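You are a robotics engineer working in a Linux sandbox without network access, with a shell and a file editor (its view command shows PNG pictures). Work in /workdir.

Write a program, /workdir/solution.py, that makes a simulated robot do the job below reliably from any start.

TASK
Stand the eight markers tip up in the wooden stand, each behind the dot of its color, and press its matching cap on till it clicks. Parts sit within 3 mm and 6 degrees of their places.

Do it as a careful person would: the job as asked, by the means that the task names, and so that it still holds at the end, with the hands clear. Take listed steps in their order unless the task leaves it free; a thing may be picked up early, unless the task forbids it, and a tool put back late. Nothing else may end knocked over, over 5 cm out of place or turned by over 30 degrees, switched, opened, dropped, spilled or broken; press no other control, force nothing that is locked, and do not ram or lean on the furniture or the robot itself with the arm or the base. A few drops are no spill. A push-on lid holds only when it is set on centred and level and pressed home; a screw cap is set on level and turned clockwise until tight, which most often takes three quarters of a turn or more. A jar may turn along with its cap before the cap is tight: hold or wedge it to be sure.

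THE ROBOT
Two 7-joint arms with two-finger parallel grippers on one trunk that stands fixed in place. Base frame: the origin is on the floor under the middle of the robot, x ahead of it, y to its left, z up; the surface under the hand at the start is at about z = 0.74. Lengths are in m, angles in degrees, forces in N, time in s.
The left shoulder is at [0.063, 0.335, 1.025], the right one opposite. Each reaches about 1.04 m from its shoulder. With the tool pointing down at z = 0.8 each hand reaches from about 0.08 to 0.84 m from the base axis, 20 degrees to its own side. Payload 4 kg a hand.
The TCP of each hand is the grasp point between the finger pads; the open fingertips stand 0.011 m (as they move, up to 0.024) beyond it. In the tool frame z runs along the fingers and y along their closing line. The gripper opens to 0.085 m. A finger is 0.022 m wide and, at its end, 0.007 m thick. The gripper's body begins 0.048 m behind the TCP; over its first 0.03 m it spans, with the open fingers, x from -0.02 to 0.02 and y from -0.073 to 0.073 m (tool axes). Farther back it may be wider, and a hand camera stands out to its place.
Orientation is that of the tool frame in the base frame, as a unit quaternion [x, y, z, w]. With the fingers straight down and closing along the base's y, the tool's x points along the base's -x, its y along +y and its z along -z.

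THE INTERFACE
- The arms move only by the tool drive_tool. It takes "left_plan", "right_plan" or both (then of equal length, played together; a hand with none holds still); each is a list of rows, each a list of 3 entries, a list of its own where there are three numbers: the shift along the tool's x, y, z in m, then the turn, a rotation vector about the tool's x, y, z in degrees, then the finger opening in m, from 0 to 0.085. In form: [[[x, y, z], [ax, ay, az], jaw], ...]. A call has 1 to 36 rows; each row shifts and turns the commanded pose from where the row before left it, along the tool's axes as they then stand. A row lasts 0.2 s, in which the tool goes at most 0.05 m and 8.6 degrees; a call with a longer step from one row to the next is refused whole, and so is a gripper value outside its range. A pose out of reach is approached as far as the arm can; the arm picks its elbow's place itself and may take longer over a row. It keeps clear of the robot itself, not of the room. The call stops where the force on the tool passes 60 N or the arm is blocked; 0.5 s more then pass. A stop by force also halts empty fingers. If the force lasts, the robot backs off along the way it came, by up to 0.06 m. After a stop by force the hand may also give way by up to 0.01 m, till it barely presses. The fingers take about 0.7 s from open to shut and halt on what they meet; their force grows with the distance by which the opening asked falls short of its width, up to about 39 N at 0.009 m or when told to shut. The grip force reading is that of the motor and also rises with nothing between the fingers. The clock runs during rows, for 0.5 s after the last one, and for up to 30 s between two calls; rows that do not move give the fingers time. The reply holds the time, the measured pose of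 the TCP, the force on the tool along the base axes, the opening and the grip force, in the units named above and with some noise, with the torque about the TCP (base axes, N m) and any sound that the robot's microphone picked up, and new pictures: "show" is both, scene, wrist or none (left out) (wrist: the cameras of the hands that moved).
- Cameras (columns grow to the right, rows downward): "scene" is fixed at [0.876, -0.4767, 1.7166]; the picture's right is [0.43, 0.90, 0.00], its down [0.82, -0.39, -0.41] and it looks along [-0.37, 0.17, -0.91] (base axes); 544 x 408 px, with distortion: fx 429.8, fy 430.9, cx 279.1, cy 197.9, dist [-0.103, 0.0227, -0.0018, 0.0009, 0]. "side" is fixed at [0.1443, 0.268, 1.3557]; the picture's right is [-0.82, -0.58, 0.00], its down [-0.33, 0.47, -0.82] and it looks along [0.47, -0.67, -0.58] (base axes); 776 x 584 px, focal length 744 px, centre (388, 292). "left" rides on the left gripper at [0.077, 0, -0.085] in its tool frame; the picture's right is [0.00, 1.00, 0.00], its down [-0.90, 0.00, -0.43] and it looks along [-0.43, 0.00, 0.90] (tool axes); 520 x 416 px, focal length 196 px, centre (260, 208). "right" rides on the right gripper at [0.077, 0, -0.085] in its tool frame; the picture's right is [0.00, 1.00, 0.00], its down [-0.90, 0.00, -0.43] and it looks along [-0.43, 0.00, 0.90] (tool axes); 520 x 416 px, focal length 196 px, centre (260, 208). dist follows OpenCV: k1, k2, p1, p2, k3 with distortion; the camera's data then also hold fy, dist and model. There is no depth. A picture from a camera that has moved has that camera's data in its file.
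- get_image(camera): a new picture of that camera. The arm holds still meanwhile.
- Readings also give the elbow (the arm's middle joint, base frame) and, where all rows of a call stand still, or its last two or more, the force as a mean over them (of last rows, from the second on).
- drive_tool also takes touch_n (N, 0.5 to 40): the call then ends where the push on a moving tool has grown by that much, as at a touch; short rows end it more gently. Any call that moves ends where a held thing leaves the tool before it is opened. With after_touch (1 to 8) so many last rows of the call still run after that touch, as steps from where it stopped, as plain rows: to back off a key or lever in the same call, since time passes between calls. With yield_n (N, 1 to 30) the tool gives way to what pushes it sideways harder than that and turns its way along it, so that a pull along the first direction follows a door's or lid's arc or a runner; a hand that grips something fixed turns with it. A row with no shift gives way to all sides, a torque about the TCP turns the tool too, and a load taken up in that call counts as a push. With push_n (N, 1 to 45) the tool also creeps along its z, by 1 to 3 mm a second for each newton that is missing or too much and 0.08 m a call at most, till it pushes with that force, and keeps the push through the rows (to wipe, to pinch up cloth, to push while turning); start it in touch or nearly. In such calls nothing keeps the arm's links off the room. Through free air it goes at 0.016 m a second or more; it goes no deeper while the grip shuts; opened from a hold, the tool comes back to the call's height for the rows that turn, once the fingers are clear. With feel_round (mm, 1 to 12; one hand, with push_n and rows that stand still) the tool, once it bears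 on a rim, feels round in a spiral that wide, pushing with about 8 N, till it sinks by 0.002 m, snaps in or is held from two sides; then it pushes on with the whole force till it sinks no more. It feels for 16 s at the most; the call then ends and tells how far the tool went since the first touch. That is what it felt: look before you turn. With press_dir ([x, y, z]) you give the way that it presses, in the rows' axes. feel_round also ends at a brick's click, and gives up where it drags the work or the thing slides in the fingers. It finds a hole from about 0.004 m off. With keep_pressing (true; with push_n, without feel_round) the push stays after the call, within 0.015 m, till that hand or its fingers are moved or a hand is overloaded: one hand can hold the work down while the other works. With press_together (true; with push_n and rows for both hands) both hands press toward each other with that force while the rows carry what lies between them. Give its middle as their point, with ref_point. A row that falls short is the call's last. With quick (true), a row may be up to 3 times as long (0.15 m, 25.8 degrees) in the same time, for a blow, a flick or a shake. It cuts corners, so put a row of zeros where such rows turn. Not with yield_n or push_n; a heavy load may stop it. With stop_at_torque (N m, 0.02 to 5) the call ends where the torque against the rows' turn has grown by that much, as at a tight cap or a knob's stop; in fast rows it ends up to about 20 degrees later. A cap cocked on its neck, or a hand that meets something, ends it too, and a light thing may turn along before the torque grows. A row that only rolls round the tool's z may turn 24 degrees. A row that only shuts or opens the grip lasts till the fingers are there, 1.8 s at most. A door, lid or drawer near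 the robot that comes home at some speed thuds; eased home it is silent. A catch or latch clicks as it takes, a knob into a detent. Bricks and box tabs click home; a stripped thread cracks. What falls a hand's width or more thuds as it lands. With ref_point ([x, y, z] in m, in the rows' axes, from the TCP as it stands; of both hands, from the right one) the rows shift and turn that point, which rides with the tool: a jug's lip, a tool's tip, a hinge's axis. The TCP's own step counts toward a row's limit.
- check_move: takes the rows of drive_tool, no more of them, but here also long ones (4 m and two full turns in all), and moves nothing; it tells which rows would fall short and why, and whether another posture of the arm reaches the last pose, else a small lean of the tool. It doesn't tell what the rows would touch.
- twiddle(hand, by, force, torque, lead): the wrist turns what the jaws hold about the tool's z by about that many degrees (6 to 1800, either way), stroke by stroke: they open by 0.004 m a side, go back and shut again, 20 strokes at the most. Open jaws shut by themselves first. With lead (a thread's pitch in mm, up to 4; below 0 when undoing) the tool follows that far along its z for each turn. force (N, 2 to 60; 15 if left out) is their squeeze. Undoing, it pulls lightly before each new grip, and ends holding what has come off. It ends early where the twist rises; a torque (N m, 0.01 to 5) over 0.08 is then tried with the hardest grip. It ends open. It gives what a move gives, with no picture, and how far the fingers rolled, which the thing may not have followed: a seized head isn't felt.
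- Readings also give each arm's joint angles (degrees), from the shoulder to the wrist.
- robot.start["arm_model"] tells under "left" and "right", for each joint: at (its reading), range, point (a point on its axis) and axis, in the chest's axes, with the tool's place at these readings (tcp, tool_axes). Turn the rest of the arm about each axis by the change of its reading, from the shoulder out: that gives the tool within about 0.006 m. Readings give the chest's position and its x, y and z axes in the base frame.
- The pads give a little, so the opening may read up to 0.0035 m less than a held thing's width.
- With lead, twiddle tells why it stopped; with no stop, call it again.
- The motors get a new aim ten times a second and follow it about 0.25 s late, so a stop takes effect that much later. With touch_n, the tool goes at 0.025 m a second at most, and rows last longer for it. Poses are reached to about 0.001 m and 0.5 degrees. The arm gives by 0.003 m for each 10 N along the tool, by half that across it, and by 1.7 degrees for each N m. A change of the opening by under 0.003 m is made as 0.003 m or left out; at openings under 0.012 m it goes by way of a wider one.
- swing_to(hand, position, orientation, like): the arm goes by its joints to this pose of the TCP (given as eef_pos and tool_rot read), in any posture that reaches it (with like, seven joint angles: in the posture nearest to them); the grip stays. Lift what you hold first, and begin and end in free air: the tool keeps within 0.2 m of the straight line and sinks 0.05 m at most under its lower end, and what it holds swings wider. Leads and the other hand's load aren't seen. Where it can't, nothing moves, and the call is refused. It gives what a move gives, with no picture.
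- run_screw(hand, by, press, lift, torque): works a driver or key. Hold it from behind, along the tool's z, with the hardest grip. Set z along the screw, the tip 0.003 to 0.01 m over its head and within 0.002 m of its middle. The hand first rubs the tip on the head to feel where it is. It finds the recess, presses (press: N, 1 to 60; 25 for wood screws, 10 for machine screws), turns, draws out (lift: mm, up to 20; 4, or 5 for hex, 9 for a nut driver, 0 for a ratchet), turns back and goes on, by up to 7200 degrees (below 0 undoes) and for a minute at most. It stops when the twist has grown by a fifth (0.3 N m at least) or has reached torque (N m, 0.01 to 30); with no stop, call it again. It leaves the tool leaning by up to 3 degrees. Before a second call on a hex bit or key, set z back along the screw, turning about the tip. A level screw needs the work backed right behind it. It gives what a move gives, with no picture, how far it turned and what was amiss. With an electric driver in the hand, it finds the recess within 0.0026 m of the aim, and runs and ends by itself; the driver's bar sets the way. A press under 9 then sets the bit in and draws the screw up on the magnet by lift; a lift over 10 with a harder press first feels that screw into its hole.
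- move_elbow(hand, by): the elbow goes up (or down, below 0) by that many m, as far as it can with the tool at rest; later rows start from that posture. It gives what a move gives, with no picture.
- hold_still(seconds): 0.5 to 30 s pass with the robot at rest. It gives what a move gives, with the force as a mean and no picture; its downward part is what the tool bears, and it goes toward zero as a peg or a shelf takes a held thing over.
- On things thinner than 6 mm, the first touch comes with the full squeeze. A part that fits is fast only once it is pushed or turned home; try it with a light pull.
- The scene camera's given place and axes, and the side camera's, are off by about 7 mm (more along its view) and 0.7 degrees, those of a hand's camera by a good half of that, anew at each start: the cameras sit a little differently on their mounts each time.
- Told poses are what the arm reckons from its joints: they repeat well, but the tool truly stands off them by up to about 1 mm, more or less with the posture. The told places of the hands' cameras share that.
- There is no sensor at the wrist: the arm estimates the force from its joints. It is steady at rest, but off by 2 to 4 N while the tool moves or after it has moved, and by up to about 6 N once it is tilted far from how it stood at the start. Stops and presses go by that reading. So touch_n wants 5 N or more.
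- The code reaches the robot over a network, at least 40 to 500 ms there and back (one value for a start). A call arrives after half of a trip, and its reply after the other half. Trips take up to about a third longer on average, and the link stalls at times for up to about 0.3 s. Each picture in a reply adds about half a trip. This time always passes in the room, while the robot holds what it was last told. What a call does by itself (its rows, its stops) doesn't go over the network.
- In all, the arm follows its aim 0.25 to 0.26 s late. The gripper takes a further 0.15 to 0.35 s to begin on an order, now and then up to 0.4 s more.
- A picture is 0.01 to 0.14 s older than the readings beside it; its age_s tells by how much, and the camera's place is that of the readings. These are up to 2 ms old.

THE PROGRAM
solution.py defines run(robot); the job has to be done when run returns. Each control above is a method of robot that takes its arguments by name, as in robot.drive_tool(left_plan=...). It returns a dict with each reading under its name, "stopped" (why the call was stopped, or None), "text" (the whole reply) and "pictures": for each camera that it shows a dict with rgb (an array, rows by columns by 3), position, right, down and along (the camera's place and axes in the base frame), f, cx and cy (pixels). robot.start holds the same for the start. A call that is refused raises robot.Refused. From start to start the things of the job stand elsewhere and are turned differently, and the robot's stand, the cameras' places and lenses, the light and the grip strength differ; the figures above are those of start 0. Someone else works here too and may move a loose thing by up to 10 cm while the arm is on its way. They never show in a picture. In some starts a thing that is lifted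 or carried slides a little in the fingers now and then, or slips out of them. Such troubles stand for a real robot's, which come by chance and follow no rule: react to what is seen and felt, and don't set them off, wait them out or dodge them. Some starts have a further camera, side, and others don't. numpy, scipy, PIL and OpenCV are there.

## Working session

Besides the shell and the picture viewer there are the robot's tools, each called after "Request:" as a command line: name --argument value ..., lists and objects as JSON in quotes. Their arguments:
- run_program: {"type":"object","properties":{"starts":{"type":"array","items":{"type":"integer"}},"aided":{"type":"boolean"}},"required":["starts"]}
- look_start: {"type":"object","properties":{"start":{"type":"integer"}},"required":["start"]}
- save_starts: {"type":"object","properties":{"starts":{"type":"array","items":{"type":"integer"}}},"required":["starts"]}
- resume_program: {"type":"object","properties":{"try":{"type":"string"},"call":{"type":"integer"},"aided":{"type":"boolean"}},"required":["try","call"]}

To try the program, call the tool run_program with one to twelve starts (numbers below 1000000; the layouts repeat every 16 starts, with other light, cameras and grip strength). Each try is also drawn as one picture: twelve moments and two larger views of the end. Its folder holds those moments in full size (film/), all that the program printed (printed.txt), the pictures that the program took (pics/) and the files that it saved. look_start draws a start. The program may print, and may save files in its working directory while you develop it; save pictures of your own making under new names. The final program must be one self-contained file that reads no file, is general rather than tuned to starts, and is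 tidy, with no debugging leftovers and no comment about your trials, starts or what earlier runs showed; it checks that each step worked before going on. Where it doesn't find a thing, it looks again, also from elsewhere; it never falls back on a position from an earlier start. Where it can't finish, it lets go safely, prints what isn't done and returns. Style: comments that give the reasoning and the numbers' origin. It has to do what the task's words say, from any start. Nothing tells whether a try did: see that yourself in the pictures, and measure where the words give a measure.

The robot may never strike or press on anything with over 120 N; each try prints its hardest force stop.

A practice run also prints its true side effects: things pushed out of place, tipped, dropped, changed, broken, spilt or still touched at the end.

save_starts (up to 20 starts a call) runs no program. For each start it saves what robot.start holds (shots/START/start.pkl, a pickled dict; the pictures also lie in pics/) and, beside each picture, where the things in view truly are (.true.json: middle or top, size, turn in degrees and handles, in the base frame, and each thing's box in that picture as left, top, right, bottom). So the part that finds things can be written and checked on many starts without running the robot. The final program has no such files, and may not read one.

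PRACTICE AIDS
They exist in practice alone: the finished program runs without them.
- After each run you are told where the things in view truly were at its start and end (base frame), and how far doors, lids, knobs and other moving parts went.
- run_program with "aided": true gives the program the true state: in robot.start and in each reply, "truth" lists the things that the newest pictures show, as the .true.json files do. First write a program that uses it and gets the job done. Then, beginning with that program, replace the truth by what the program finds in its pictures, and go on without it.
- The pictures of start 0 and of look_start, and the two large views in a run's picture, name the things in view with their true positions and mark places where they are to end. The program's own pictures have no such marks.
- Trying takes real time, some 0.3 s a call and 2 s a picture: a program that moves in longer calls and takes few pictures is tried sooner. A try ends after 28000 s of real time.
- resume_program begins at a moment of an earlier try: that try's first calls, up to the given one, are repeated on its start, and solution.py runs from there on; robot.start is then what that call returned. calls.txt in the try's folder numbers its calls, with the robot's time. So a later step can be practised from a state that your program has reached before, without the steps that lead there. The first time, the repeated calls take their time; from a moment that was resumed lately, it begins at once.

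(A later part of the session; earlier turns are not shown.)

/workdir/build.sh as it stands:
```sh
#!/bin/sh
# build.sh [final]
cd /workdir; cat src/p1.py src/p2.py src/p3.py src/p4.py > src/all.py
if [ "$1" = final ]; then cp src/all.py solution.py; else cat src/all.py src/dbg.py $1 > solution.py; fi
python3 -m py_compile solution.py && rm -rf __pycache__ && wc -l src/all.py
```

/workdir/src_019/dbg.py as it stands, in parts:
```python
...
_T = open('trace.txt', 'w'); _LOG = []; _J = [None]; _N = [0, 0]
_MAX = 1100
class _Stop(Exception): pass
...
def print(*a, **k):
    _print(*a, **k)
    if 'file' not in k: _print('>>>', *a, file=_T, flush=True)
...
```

Request:
run_program --starts '[210,211,212,213,214,215,216,217,218,219]'

```text
start 210: the program ran to its end; ended at 1145 s after 694 calls; force stops 0; side effects: none; picture: runs/033_start210/film.png
truly, at the start (base frame, m): marker stand middle [0.574, -0.372, 0.756], turned -95.0 degrees; red marker middle [0.593, -0.108, 0.76], turned -90.0 degrees; orange marker middle [0.593, -0.611, 0.76], turned -90.0 degrees; yellow marker middle [0.593, -0.014, 0.76], turned -90.0 degrees; green marker middle [0.593, -0.155, 0.76], turned -90.0 degrees; blue marker middle [0.593, -0.658, 0.76], turned -90.0 degrees; purple marker middle [0.593, -0.061, 0.76], turned -90.0 degrees; brown marker middle [0.593, -0.705, 0.76], turned -90.0 degrees; black marker middle [0.593, -0.564, 0.76], turned -90.0 degrees; red marker cap middle [0.676, -0.43, 0.759], turned -93.0 degrees; orange marker cap middle [0.659, -0.232, 0.749], turned -33.0 degrees; yellow marker cap middle [0.655, -0.338, 0.759], turned -98.0 degrees; green marker cap middle [0.671, -0.524, 0.759], turned -84.0 degrees; blue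 marker cap middle [0.655, -0.187, 0.759], turned -92.0 degrees; purple marker cap middle [0.652, -0.474, 0.749], turned -116.0 degrees; brown marker cap middle [0.651, -0.283, 0.759], turned -91.0 degrees
truly, at the end (base frame, m): marker stand middle [0.574, -0.372, 0.756], turned -95.0 degrees; red marker middle [0.593, -0.247, 0.807], turned -20.0 degrees; orange marker middle [0.59, -0.283, 0.807], turned -19.0 degrees; yellow marker middle [0.587, -0.318, 0.807], turned -19.0 degrees; green marker middle [0.584, -0.354, 0.807], turned -35.0 degrees; blue marker middle [0.58, -0.391, 0.807], turned -63.0 degrees; purple marker middle [0.578, -0.426, 0.807], turned -34.0 degrees; brown marker middle [0.574, -0.462, 0.807], turned -33.0 degrees; black marker middle [0.571, -0.498, 0.807], turned -35.0 degrees; red marker cap middle [0.593, -0.247, 0.86], turned -93.0 degrees; orange marker cap middle [0.593, -0.279, 0.868], turned -36.0 degrees; yellow marker cap middle [0.587, -0.318, 0.86], turned -38.0 degrees; green marker cap middle [0.584, -0.354, 0.86], turned -84.0 degrees; blue marker cap middle [0.58, -0.391, 0.86], turned -106.0 degrees; purple marker cap middle [0.578, -0.426, 0.86], turned -73.0 degrees; brown marker cap middle [0.574, -0.462, 0.86], turned 164.0 degrees
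brown cap: no room for the hand
brown cap: no room for the hand
brown cap: no room for the hand
brown cap: the arm fell short
brown cap: no room for the hand
brown cap: no room for the hand
brown cap: no room for the hand
brown cap: no room for the hand
brown cap: no room for the hand
brown cap: no room for the hand
brown cap: no room for the hand
brown cap: no room for the hand
Not done: the orange cap was not heard to click

start 211: the program ran to its end; ended at 1081 s after 665 calls; force stops 0; side effects: none; picture: runs/033_start211/film.png
truly, at the start (base frame, m): marker stand middle [0.526, -0.399, 0.756], turned -101.0 degrees; red marker middle [0.593, -0.158, 0.76], turned -90.0 degrees; orange marker middle [0.593, -0.661, 0.76], turned -90.0 degrees; yellow marker middle [0.593, -0.064, 0.76], turned -90.0 degrees; green marker middle [0.593, -0.205, 0.76], turned -90.0 degrees; blue marker middle [0.593, -0.708, 0.76], turned -90.0 degrees; purple marker middle [0.593, -0.111, 0.76], turned -90.0 degrees; brown marker middle [0.593, -0.755, 0.76], turned -90.0 degrees; black marker middle [0.593, -0.614, 0.76], turned -90.0 degrees; red marker cap middle [0.639, -0.485, 0.759], turned -84.0 degrees; orange marker cap middle [0.626, -0.262, 0.759], turned -111.0 degrees; yellow marker cap middle [0.681, -0.395, 0.759], turned -74.0 degrees; green marker cap middle [0.729, -0.48, 0.749], turned 23.0 degrees; blue marker cap middle [0.621, -0.317, 0.749], turned -7.0 degrees; purple marker cap middle [0.637, -0.577, 0.759], turned -66.0 degrees; brown marker cap middle [0.731, -0.4, 0.749], turned 136.0 degrees
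truly, at the end (base frame, m): marker stand middle [0.526, -0.399, 0.756], turned -100.0 degrees; red marker middle [0.556, -0.277, 0.807], turned -26.0 degrees; orange marker middle [0.55, -0.312, 0.807], turned -19.0 degrees; yellow marker middle [0.543, -0.347, 0.807], turned -27.0 degrees; green marker middle [0.537, -0.383, 0.807], turned -40.0 degrees; blue marker middle [0.53, -0.418, 0.807], turned -62.0 degrees; purple marker middle [0.524, -0.453, 0.807], turned -41.0 degrees; brown marker middle [0.517, -0.488, 0.807], turned -33.0 degrees; black marker middle [0.511, -0.524, 0.807], turned -34.0 degrees; red marker cap middle [0.556, -0.277, 0.86], turned -104.0 degrees; orange marker cap middle [0.55, -0.312, 0.86], turned -105.0 degrees; yellow marker cap middle [0.543, -0.347, 0.86], turned -45.0 degrees; green marker cap middle [0.537, -0.383, 0.86], turned -30.0 degrees; blue marker cap middle [0.53, -0.418, 0.86], turned -75.0 degrees; purple marker cap middle [0.524, -0.453, 0.86], turned -81.0 degrees; brown marker cap middle [0.517, -0.488, 0.86], turned -103.0 degrees
All eight markers stand, with their caps on.

start 212: the program ran to its end; ended at 1263 s after 675 calls; force stops 0; side effects: none; picture: runs/033_start212/film.png
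truly, at the start (base frame, m): marker stand middle [0.511, -0.369, 0.756], turned -77.0 degrees; red marker middle [0.593, -0.108, 0.76], turned -90.0 degrees; orange marker middle [0.593, -0.611, 0.76], turned -90.0 degrees; yellow marker middle [0.593, -0.014, 0.76], turned -90.0 degrees; green marker middle [0.593, -0.155, 0.76], turned -90.0 degrees; blue marker middle [0.593, -0.658, 0.76], turned -90.0 degrees; purple marker middle [0.593, -0.061, 0.76], turned -90.0 degrees; brown marker middle [0.593, -0.705, 0.76], turned -90.0 degrees; black marker middle [0.593, -0.564, 0.76], turned -90.0 degrees; red marker cap middle [0.625, -0.406, 0.759], turned -121.0 degrees; orange marker cap middle [0.605, -0.235, 0.749], turned -91.0 degrees; yellow marker cap middle [0.625, -0.309, 0.759], turned -80.0 degrees; green marker cap middle [0.751, -0.542, 0.749], turned -180.0 degrees; blue marker cap middle [0.696, -0.223, 0.759], turned -54.0 degrees; purple marker cap middle [0.614, -0.512, 0.759], turned -93.0 degrees; brown marker cap middle [0.649, -0.237, 0.759], turned -62.0 degrees
truly, at the end (base frame, m): marker stand middle [0.511, -0.369, 0.756], turned -77.0 degrees; red marker middle [0.49, -0.245, 0.807], turned -2.0 degrees; orange marker middle [0.498, -0.279, 0.807], turned -71.0 degrees; yellow marker middle [0.507, -0.314, 0.807], turned -26.0 degrees; green marker middle [0.515, -0.349, 0.807], turned -18.0 degrees; blue marker middle [0.523, -0.385, 0.807], turned -70.0 degrees; purple marker middle [0.531, -0.42, 0.807], turned -41.0 degrees; brown marker middle [0.539, -0.455, 0.807], turned -36.0 degrees; black marker middle [0.547, -0.49, 0.807], turned -35.0 degrees; red marker cap middle [0.49, -0.245, 0.86], turned -121.0 degrees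; orange marker cap middle [0.498, -0.279, 0.86], turned -61.0 degrees; yellow marker cap middle [0.507, -0.314, 0.86], turned -81.0 degrees; green marker cap middle [0.515, -0.349, 0.86], turned -32.0 degrees; blue marker cap middle [0.523, -0.385, 0.86], turned -83.0 degrees; purple marker cap middle [0.531, -0.42, 0.86], turned -122.0 degrees; brown marker cap middle [0.539, -0.455, 0.86], turned 135.0 degrees
brown cap: the brown cap slipped out
All eight markers stand, with their caps on.

start 213: the program ran to its end; ended at 951 s after 591 calls; force stops 0; side effects: none; picture: runs/033_start213/film.png
truly, at the start (base frame, m): marker stand middle [0.617, -0.376, 0.756], turned -92.0 degrees; red marker middle [0.693, -0.108, 0.76], turned -90.0 degrees; orange marker middle [0.693, -0.611, 0.76], turned -90.0 degrees; yellow marker middle [0.693, -0.014, 0.76], turned -90.0 degrees; green marker middle [0.693, -0.155, 0.76], turned -90.0 degrees; blue marker middle [0.693, -0.658, 0.76], turned -90.0 degrees; purple marker middle [0.693, -0.061, 0.76], turned -90.0 degrees; brown marker middle [0.693, -0.705, 0.76], turned -90.0 degrees; black marker middle [0.693, -0.564, 0.76], turned -90.0 degrees; red marker cap middle [0.72, -0.311, 0.759], turned -64.0 degrees; orange marker cap middle [0.702, -0.219, 0.759], turned -108.0 degrees; yellow marker cap middle [0.741, -0.432, 0.759], turned -84.0 degrees; green marker cap middle [0.778, -0.561, 0.759], turned -91.0 degrees; blue marker cap middle [0.756, -0.224, 0.759], turned -101.0 degrees; purple marker cap middle [0.763, -0.493, 0.749], turned -137.0 degrees; brown marker cap middle [0.719, -0.378, 0.759], turned -126.0 degrees
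truly, at the end (base frame, m): marker stand middle [0.617, -0.376, 0.756], turned -92.0 degrees; red marker middle [0.63, -0.251, 0.807], turned -16.0 degrees; orange marker middle [0.629, -0.286, 0.807], turned -55.0 degrees; yellow marker middle [0.627, -0.323, 0.807], turned -61.0 degrees; green marker middle [0.626, -0.358, 0.807], turned -64.0 degrees; blue marker middle [0.624, -0.395, 0.807], turned -34.0 degrees; purple marker middle [0.623, -0.43, 0.807], turned -60.0 degrees; brown marker middle [0.622, -0.467, 0.807], turned -64.0 degrees; black marker middle [0.62, -0.503, 0.807], turned -71.0 degrees; red marker cap middle [0.63, -0.251, 0.86], turned -78.0 degrees; orange marker cap middle [0.629, -0.286, 0.86], turned -123.0 degrees; yellow marker cap middle [0.627, -0.323, 0.86], turned -102.0 degrees; green marker cap middle [0.626, -0.358, 0.86], turned -61.0 degrees; blue marker cap middle [0.624, -0.395, 0.86], turned -115.0 degrees; purple marker cap middle [0.623, -0.43, 0.86], turned -104.0 degrees; brown marker cap middle [0.622, -0.467, 0.86], turned -127.0 degrees
All eight markers stand, with their caps on.

start 214: the program ran to its end; ended at 1859 s after 961 calls; force stops 0; side effects: none; picture: runs/033_start214/film.png
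truly, at the start (base frame, m): marker stand middle [0.576, -0.339, 0.756], turned -90.0 degrees; red marker middle [0.593, -0.108, 0.76], turned -90.0 degrees; orange marker middle [0.593, -0.611, 0.76], turned -90.0 degrees; yellow marker middle [0.593, -0.014, 0.76], turned -90.0 degrees; green marker middle [0.593, -0.155, 0.76], turned -90.0 degrees; blue marker middle [0.593, -0.658, 0.76], turned -90.0 degrees; purple marker middle [0.593, -0.061, 0.76], turned -90.0 degrees; brown marker middle [0.593, -0.705, 0.76], turned -90.0 degrees; black marker middle [0.593, -0.564, 0.76], turned -90.0 degrees; red marker cap middle [0.684, -0.434, 0.749], turned -45.0 degrees; orange marker cap middle [0.662, -0.247, 0.759], turned -101.0 degrees; yellow marker cap middle [0.711, -0.383, 0.759], turned -110.0 degrees; green marker cap middle [0.611, -0.521, 0.749], turned 174.0 degrees; blue marker cap middle [0.682, -0.158, 0.759], turned -116.0 degrees; purple marker cap middle [0.664, -0.509, 0.759], turned -121.0 degrees; brown marker cap middle [0.705, -0.34, 0.759], turned -118.0 degrees
truly, at the end (base frame, m): marker stand middle [0.577, -0.339, 0.756], turned -90.0 degrees; red marker middle [0.585, -0.213, 0.807], turned -26.0 degrees; orange marker middle [0.585, -0.249, 0.807], turned -19.0 degrees; yellow marker middle [0.585, -0.285, 0.807], turned -19.0 degrees; green marker middle [0.585, -0.321, 0.807], turned -59.0 degrees; blue marker middle [0.585, -0.357, 0.807], turned -33.0 degrees; purple marker middle [0.585, -0.393, 0.807], turned -33.0 degrees; brown marker middle [0.586, -0.429, 0.807], turned -37.0 degrees; black marker middle [0.586, -0.465, 0.807], turned -34.0 degrees; red marker cap middle [0.585, -0.213, 0.86], turned 62.0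 degrees; orange marker cap middle [0.585, -0.249, 0.86], turned 165.0 degrees; yellow marker cap middle [0.585, -0.285, 0.86], turned -126.0 degrees; green marker cap middle [0.585, -0.321, 0.86], turned -32.0 degrees; blue marker cap middle [0.585, -0.357, 0.86], turned -134.0 degrees; purple marker cap middle [0.585, -0.393, 0.86], turned -136.0 degrees; brown marker cap middle [0.586, -0.429, 0.86], turned -117.0 degrees
red cap: the red cap slipped out
green marker: the fingers shut on nothing
green marker: the fingers shut on nothing
green marker: the fingers shut on nothing
green marker: the fingers shut on nothing
green marker: the fingers shut on nothing
green marker: the fingers shut on nothing
green marker: the fingers shut on nothing
green marker: the green marker slipped out
orange cap: the orange cap slipped out
All eight markers stand, with their caps on.

start 215: the program ran to its end; ended at 1683 s after 839 calls; force stops 0; side effects: none; picture: runs/033_start215/film.png
truly, at the start (base frame, m): marker stand middle [0.555, -0.338, 0.756], turned -93.0 degrees; red marker middle [0.593, -0.108, 0.76], turned -90.0 degrees; orange marker middle [0.593, -0.611, 0.76], turned -90.0 degrees; yellow marker middle [0.593, -0.014, 0.76], turned -90.0 degrees; green marker middle [0.593, -0.155, 0.76], turned -90.0 degrees; blue marker middle [0.593, -0.658, 0.76], turned -90.0 degrees; purple marker middle [0.593, -0.061, 0.76], turned -90.0 degrees; brown marker middle [0.593, -0.705, 0.76], turned -90.0 degrees; black marker middle [0.593, -0.564, 0.76], turned -90.0 degrees; red marker cap middle [0.694, -0.424, 0.759], turned -95.0 degrees; orange marker cap middle [0.726, -0.248, 0.749], turned 80.0 degrees; yellow marker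 cap middle [0.63, -0.243, 0.749], turned 3.0 degrees; green marker cap middle [0.639, -0.434, 0.759], turned -105.0 degrees; blue marker cap middle [0.722, -0.165, 0.759], turned -84.0 degrees; purple marker cap middle [0.636, -0.503, 0.759], turned -83.0 degrees; brown marker cap middle [0.712, -0.343, 0.759], turned -96.0 degrees
truly, at the end (base frame, m): marker stand middle [0.555, -0.338, 0.756], turned -93.0 degrees; red marker middle [0.569, -0.213, 0.807], turned -18.0 degrees; orange marker middle [0.567, -0.249, 0.807], turned -24.0 degrees; yellow marker middle [0.566, -0.285, 0.807], turned -17.0 degrees; green marker middle [0.564, -0.32, 0.807], turned -18.0 degrees; blue marker middle [0.562, -0.357, 0.807], turned -32.0 degrees; purple marker middle [0.561, -0.393, 0.807], turned -98.0 degrees; brown marker middle [0.559, -0.428, 0.807], turned -35.0 degrees; black marker middle [0.558, -0.465, 0.807], turned -31.0 degrees; red marker cap middle [0.569, -0.213, 0.86], turned -110.0 degrees; orange marker cap middle [0.567, -0.249, 0.86], turned -73.0 degrees; yellow marker cap middle [0.566, -0.285, 0.86], turned -45.0 degrees; green marker cap middle [0.564, -0.32, 0.86], turned -105.0 degrees; blue marker cap middle [0.562, -0.357, 0.86], turned -83.0 degrees; purple marker cap middle [0.561, -0.393, 0.86], turned -82.0 degrees; brown marker cap middle [0.559, -0.428, 0.86], turned -109.0 degrees
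green marker: the fingers shut on nothing
green marker: the fingers shut on nothing
green marker: the fingers shut on nothing
green marker: the fingers shut on nothing
green marker: the fingers shut on nothing
green marker: the fingers shut on nothing
green marker: the fingers shut on nothing
green marker: the fingers shut on nothing
purple marker: it is not as it was
All eight markers stand, with their caps on.

start 216: the program ran to its end; ended at 1350 s after 714 calls; force stops 0; side effects: none; picture: runs/033_start216/film.png
truly, at the start (base frame, m): marker stand middle [0.531, -0.352, 0.756], turned 85.0 degrees; red marker middle [0.593, -0.108, 0.76], turned -90.0 degrees; orange marker middle [0.593, -0.611, 0.76], turned -90.0 degrees; yellow marker middle [0.593, -0.014, 0.76], turned -90.0 degrees; green marker middle [0.593, -0.155, 0.76], turned -90.0 degrees; blue marker middle [0.593, -0.658, 0.76], turned -90.0 degrees; purple marker middle [0.593, -0.061, 0.76], turned -90.0 degrees; brown marker middle [0.593, -0.705, 0.76], turned -90.0 degrees; black marker middle [0.593, -0.564, 0.76], turned -90.0 degrees; red marker cap middle [0.608, -0.484, 0.759], turned -66.0 degrees; orange marker cap middle [0.614, -0.361, 0.749], turned -80.0 degrees; yellow marker cap middle [0.702, -0.345, 0.749], turned 94.0 degrees; green marker cap middle [0.683, -0.54, 0.759], turned -68.0 degrees; blue marker cap middle [0.741, -0.194, 0.759], turned -63.0 degrees; purple marker cap middle [0.688, -0.469, 0.749], turned -77.0 degrees; brown marker cap middle [0.638, -0.281, 0.759], turned -60.0 degrees
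truly, at the end (base frame, m): marker stand middle [0.53, -0.352, 0.756], turned 86.0 degrees; red marker middle [0.512, -0.478, 0.807], turned -54.0 degrees; orange marker middle [0.515, -0.441, 0.807], turned -33.0 degrees; yellow marker middle [0.518, -0.406, 0.807], turned -36.0 degrees; green marker middle [0.521, -0.37, 0.807], turned -35.0 degrees; blue marker middle [0.524, -0.334, 0.807], turned -27.0 degrees; purple marker middle [0.526, -0.298, 0.807], turned -50.0 degrees; brown marker middle [0.529, -0.262, 0.807], turned -18.0 degrees; black marker middle [0.532, -0.226, 0.807], turned -17.0 degrees; red marker cap middle [0.512, -0.478, 0.86], turned -67.0 degrees; orange marker cap middle [0.515, -0.441, 0.86], turned 97.0 degrees; yellow marker cap middle [0.518, -0.406, 0.86], turned -117.0 degrees; green marker cap middle [0.521, -0.37, 0.86], turned -68.0 degrees; blue marker cap middle [0.524, -0.334, 0.86], turned -44.0 degrees; purple marker cap middle [0.526, -0.298, 0.86], turned -81.0 degrees; brown marker cap middle [0.529, -0.262, 0.86], turned -75.0 degrees
orange cap: the orange cap slipped out
All eight markers stand, with their caps on.

start 217: the program ran to its end; ended at 921 s after 570 calls; force stops 0; side effects: none; picture: runs/033_start217/film.png
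truly, at the start (base frame, m): marker stand middle [0.56, -0.408, 0.756], turned -88.0 degrees; red marker middle [0.643, -0.158, 0.76], turned -90.0 degrees; orange marker middle [0.643, -0.661, 0.76], turned -90.0 degrees; yellow marker middle [0.643, -0.064, 0.76], turned -90.0 degrees; green marker middle [0.643, -0.205, 0.76], turned -90.0 degrees; blue marker middle [0.643, -0.708, 0.76], turned -90.0 degrees; purple marker middle [0.643, -0.111, 0.76], turned -90.0 degrees; brown marker middle [0.643, -0.755, 0.76], turned -90.0 degrees; black marker middle [0.643, -0.614, 0.76], turned -90.0 degrees; red marker cap middle [0.728, -0.484, 0.759], turned -110.0 degrees; orange marker cap middle [0.67, -0.303, 0.759], turned -90.0 degrees; yellow marker cap middle [0.634, -0.362, 0.759], turned -89.0 degrees; green marker cap middle [0.668, -0.495, 0.759], turned -73.0 degrees; blue marker cap middle [0.749, -0.209, 0.759], turned -117.0 degrees; purple marker cap middle [0.634, -0.417, 0.759], turned -97.0 degrees; brown marker cap middle [0.709, -0.367, 0.759], turned -94.0 degrees
truly, at the end (base frame, m): marker stand middle [0.561, -0.408, 0.756], turned -88.0 degrees; red marker middle [0.565, -0.282, 0.807], turned -49.0 degrees; orange marker middle [0.566, -0.318, 0.807], turned -19.0 degrees; yellow marker middle [0.567, -0.354, 0.807], turned -33.0 degrees; green marker middle [0.568, -0.389, 0.807], turned -33.0 degrees; blue marker middle [0.57, -0.426, 0.807], turned -34.0 degrees; purple marker middle [0.571, -0.462, 0.807], turned -33.0 degrees; brown marker middle [0.572, -0.498, 0.807], turned -33.0 degrees; black marker middle [0.573, -0.534, 0.807], turned -34.0 degrees; red marker cap middle [0.565, -0.282, 0.86], turned -125.0 degrees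; orange marker cap middle [0.566, -0.318, 0.86], turned -90.0 degrees; yellow marker cap middle [0.567, -0.354, 0.86], turned -60.0 degrees; green marker cap middle [0.568, -0.389, 0.86], turned -73.0 degrees; blue marker cap middle [0.57, -0.426, 0.86], turned -116.0 degrees; purple marker cap middle [0.571, -0.462, 0.86], turned -81.0 degrees; brown marker cap middle [0.572, -0.498, 0.86], turned -108.0 degrees
All eight markers stand, with their caps on.

start 218: the program ran to its end; ended at 2083 s after 1210 calls; force stops 0; side effects: none; picture: runs/033_start218/film.png
truly, at the start (base frame, m): marker stand middle [0.519, -0.375, 0.756], turned -75.0 degrees; red marker middle [0.593, -0.108, 0.76], turned -90.0 degrees; orange marker middle [0.593, -0.611, 0.76], turned -90.0 degrees; yellow marker middle [0.593, -0.014, 0.76], turned -90.0 degrees; green marker middle [0.593, -0.155, 0.76], turned -90.0 degrees; blue marker middle [0.593, -0.658, 0.76], turned -90.0 degrees; purple marker middle [0.593, -0.061, 0.76], turned -90.0 degrees; brown marker middle [0.593, -0.705, 0.76], turned -90.0 degrees; black marker middle [0.593, -0.564, 0.76], turned -90.0 degrees; red marker cap middle [0.622, -0.329, 0.759], turned -91.0 degrees; orange marker cap middle [0.727, -0.217, 0.759], turned -89.0 degrees; yellow marker cap middle [0.72, -0.393, 0.749], turned 172.0 degrees; green marker cap middle [0.64, -0.423, 0.759], turned -119.0 degrees; blue marker cap middle [0.7, -0.169, 0.749], turned 143.0 degrees; purple marker cap middle [0.714, -0.447, 0.759], turned -110.0 degrees; brown marker cap middle [0.697, -0.282, 0.759], turned -105.0 degrees
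truly, at the end (base frame, m): marker stand middle [0.52, -0.375, 0.756], turned -75.0 degrees; red marker middle [0.495, -0.251, 0.807], turned -26.0 degrees; orange marker middle [0.504, -0.286, 0.807], turned -18.0 degrees; yellow marker middle [0.514, -0.32, 0.807], turned -47.0 degrees; green marker middle [0.44, -0.419, 0.748], turned 0.0 degrees; blue marker middle [0.532, -0.39, 0.807], turned -63.0 degrees; purple marker middle [0.542, -0.425, 0.807], turned -40.0 degrees; brown marker middle [0.551, -0.46, 0.807], turned -59.0 degrees; black marker middle [0.56, -0.494, 0.807], turned -33.0 degrees; red marker cap middle [0.495, -0.251, 0.86], turned -106.0 degrees; orange marker cap middle [0.504, -0.286, 0.86], turned -74.0 degrees; yellow marker cap middle [0.514, -0.32, 0.86], turned -53.0 degrees; green marker cap middle [0.64, -0.423, 0.759], turned -119.0 degrees; blue marker cap middle [0.532, -0.39, 0.86], turned -88.0 degrees; purple marker cap middle [0.542, -0.425, 0.86], turned -122.0 degrees; brown marker cap middle [0.551, -0.46, 0.86], turned -105.0 degrees
yellow marker: the yellow marker slipped out
Not done: the green marker is not in its place; the green cap is not in its place

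start 219: the program ran to its end; ended at 1412 s after 840 calls; force stops 0; side effects: none; picture: runs/033_start219/film.png
truly, at the start (base frame, m): marker stand middle [0.522, -0.376, 0.756], turned -100.0 degrees; red marker middle [0.593, -0.108, 0.76], turned -90.0 degrees; orange marker middle [0.593, -0.611, 0.76], turned -90.0 degrees; yellow marker middle [0.593, -0.014, 0.76], turned -90.0 degrees; green marker middle [0.593, -0.155, 0.76], turned -90.0 degrees; blue marker middle [0.593, -0.658, 0.76], turned -90.0 degrees; purple marker middle [0.593, -0.061, 0.76], turned -90.0 degrees; brown marker middle [0.593, -0.705, 0.76], turned -90.0 degrees; black marker middle [0.593, -0.564, 0.76], turned -90.0 degrees; red marker cap middle [0.683, -0.436, 0.759], turned -81.0 degrees; orange marker cap middle [0.666, -0.207, 0.749], turned 111.0 degrees; yellow marker cap middle [0.611, -0.384, 0.749], turned -107.0 degrees; green marker cap middle [0.619, -0.463, 0.759], turned -83.0 degrees; blue marker cap middle [0.681, -0.142, 0.749], turned -26.0 degrees; purple marker cap middle [0.66, -0.528, 0.759], turned -64.0 degrees; brown marker cap middle [0.642, -0.295, 0.749], turned 34.0 degrees
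truly, at the end (base frame, m): marker stand middle [0.522, -0.376, 0.756], turned -100.0 degrees; red marker middle [0.552, -0.253, 0.807], turned -48.0 degrees; orange marker middle [0.546, -0.288, 0.807], turned -52.0 degrees; yellow marker middle [0.54, -0.324, 0.807], turned -24.0 degrees; green marker middle [0.533, -0.36, 0.807], turned -55.0 degrees; blue marker middle [0.527, -0.395, 0.807], turned -66.0 degrees; purple marker middle [0.52, -0.43, 0.807], turned -64.0 degrees; brown marker middle [0.514, -0.466, 0.807], turned -64.0 degrees; black marker middle [0.508, -0.501, 0.807], turned -33.0 degrees; red marker cap middle [0.552, -0.253, 0.86], turned -108.0 degrees; orange marker cap middle [0.546, -0.288, 0.86], turned -122.0 degrees; yellow marker cap middle [0.54, -0.324, 0.86], turned -74.0 degrees; green marker cap middle [0.533, -0.36, 0.86], turned -100.0 degrees; blue marker cap middle [0.527, -0.395, 0.86], turned 14.0 degrees; purple marker cap middle [0.52, -0.43, 0.86], turned -105.0 degrees; brown marker cap middle [0.514, -0.466, 0.86], turned -165.0 degrees
blue cap: the blue cap slipped out
blue marker: the blue marker slipped out
purple cap: the purple cap slipped out
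All eight markers stand, with their caps on.
```

```bash
cd /workdir
cat > exp/pics.py <<'E'
# python3 exp/pics.py RUN LO HI OUT [cols] [scale] [full]  -> montage of a run's wrist pictures
import glob,cv2,numpy as np,os,sys
run,lo,hi,out=sys.argv[1],int(sys.argv[2]),int(sys.argv[3]),sys.argv[4]
cols=int(sys.argv[5]) if len(sys.argv)>5 else 8; sc=float(sys.argv[6]) if len(sys.argv)>6 else 1
n=lambda f:int(os.path.basename(f).split('_')[0])
ims=[]
for f in sorted(glob.glob(f'/workdir/runs/{run}/pics/*_right.png'),key=n):
    if lo<=n(f)<=hi:
        im=cv2.imread(f); im=im[:330] if len(sys.argv)>7 else im[110:330,160:360]
        im=cv2.resize(im,None,fx=sc,fy=sc,interpolation=cv2.INTER_AREA if sc<1 else cv2.INTER_CUBIC); cv2.putText(im,str(n(f)),(2,14),0,.5,(0,0,255),1); ims.append(im)
while len(ims)%cols: ims.append(ims[0]*0)
cv2.imwrite(out,np.vstack([np.hstack(ims[i:i+cols]) for i in range(0,len(ims),cols)])); print(len(ims))
E
python3 exp/pics.py 033_start218 200 480 v/a.png 10 0.8; sed -i 's/_MAX = 1100/_MAX = 1400/' src/dbg.py; ./build.sh
```

```text
50
1560 src/all.py
```

View /workdir/v/a.png

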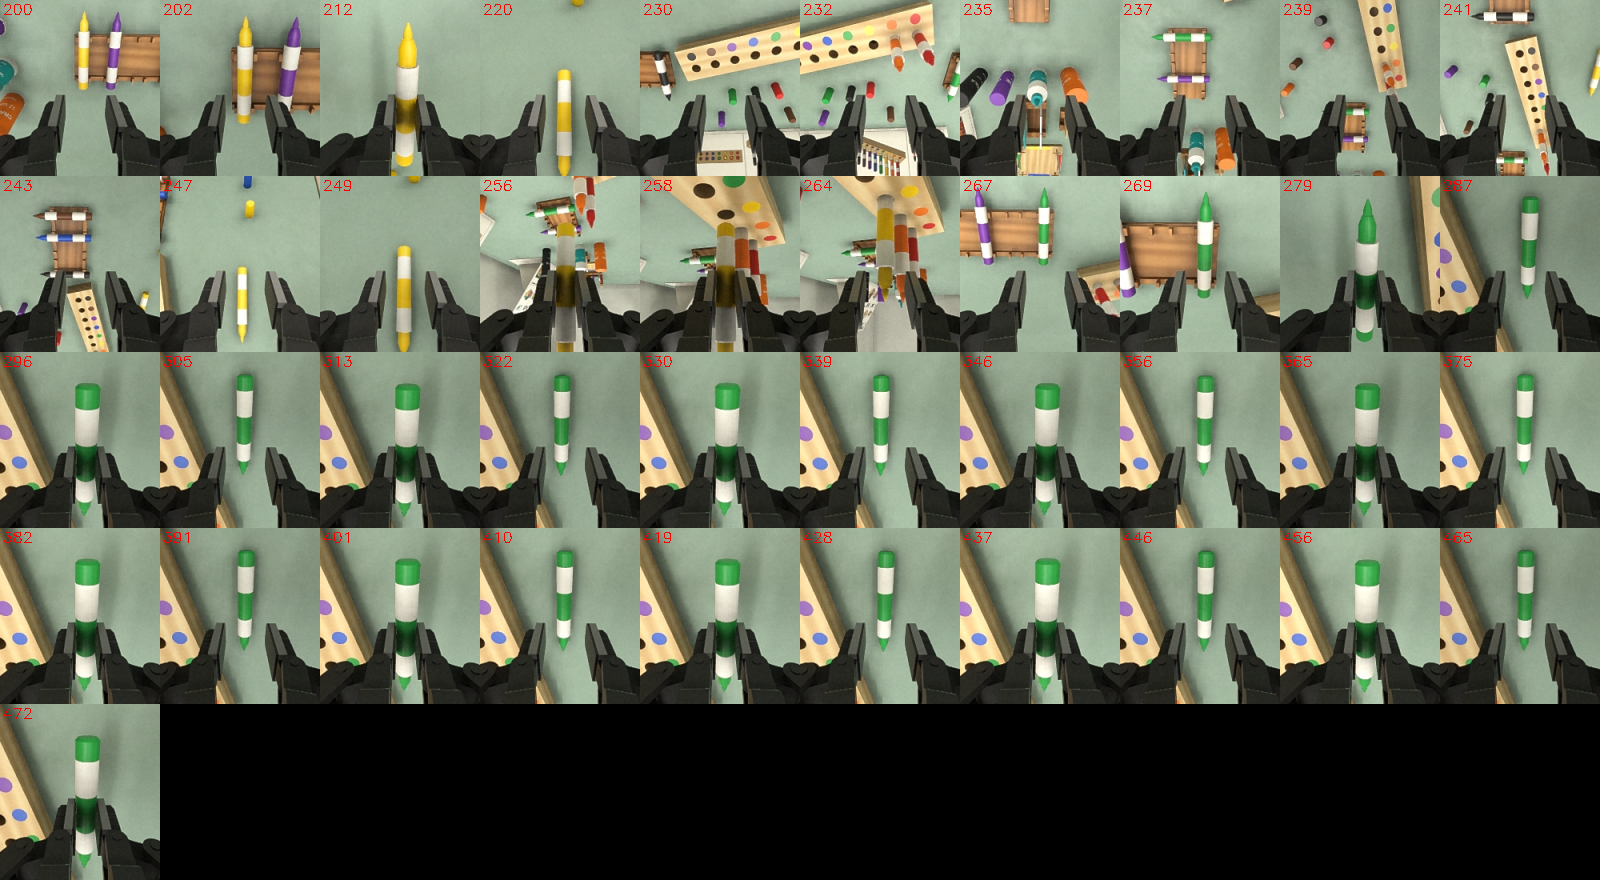

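```bash
cd /workdir && python3 exp/pics.py 033_start215 255 400 v/a.png 10 0.8; ls runs/033_start210/pics/*_right.png | xargs -n1 basename | cut -c1-3 | tr '\n' ' '
```

```text
50
000 004 006 009 011 014 017 020 022 025 028 030 035 046 053 056 061 074 083 092 101 104 109 121 137 139 141 143 146 151 159 168 177 185 188 190 200 209 219 221 226 230 232 242 253 262 264 270 273 275 285 293 303 305 313 316 318 327 337 346 349 356 359 361 369 379 389 391 398 401 403 413 422 429 431 437 440 442 449 459 466 468 475 478 480 488 490 502 505 507 517 519 525 541 543 551 553 555 561 563 566 568 576 588 591 593 602 604 616 619 621 628 630 642 645 647 655 657 668 673 675 677 679 681 684 686 696 698 710 713 715 724 726 738 740 742 744 746 748 750 
```

View /workdir/v/a.png

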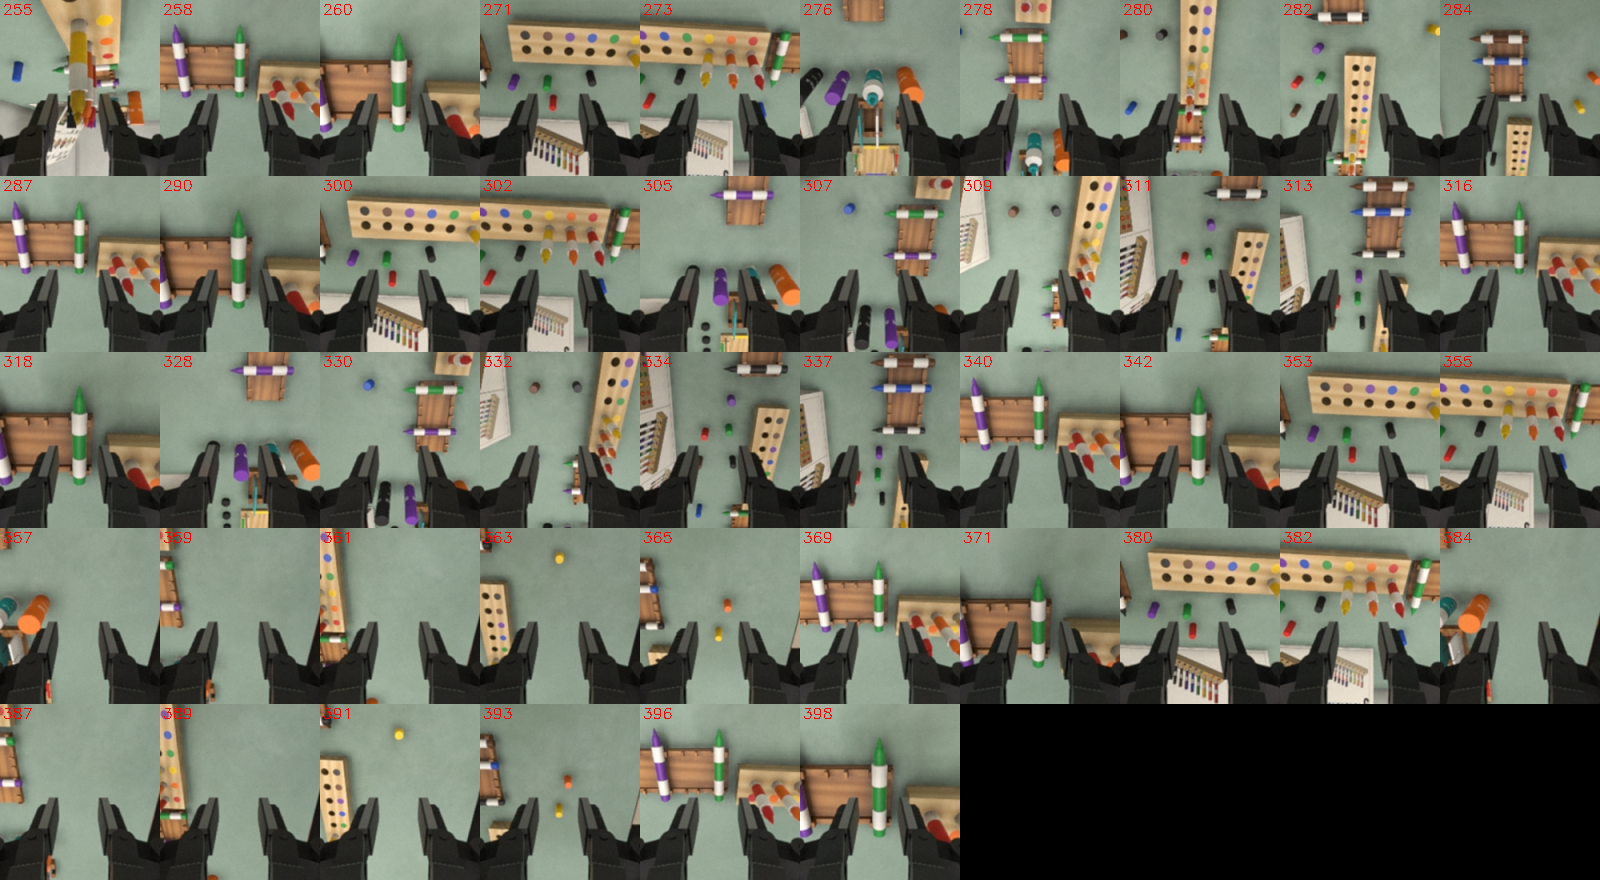

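```bash
cd /workdir
python3 exp/pics.py 033_start210 500 570 v/b.png 6 1.3; python3 exp/pics.py 033_start210 30 190 v/a.png 10 0.8
```

```text
18
30
```

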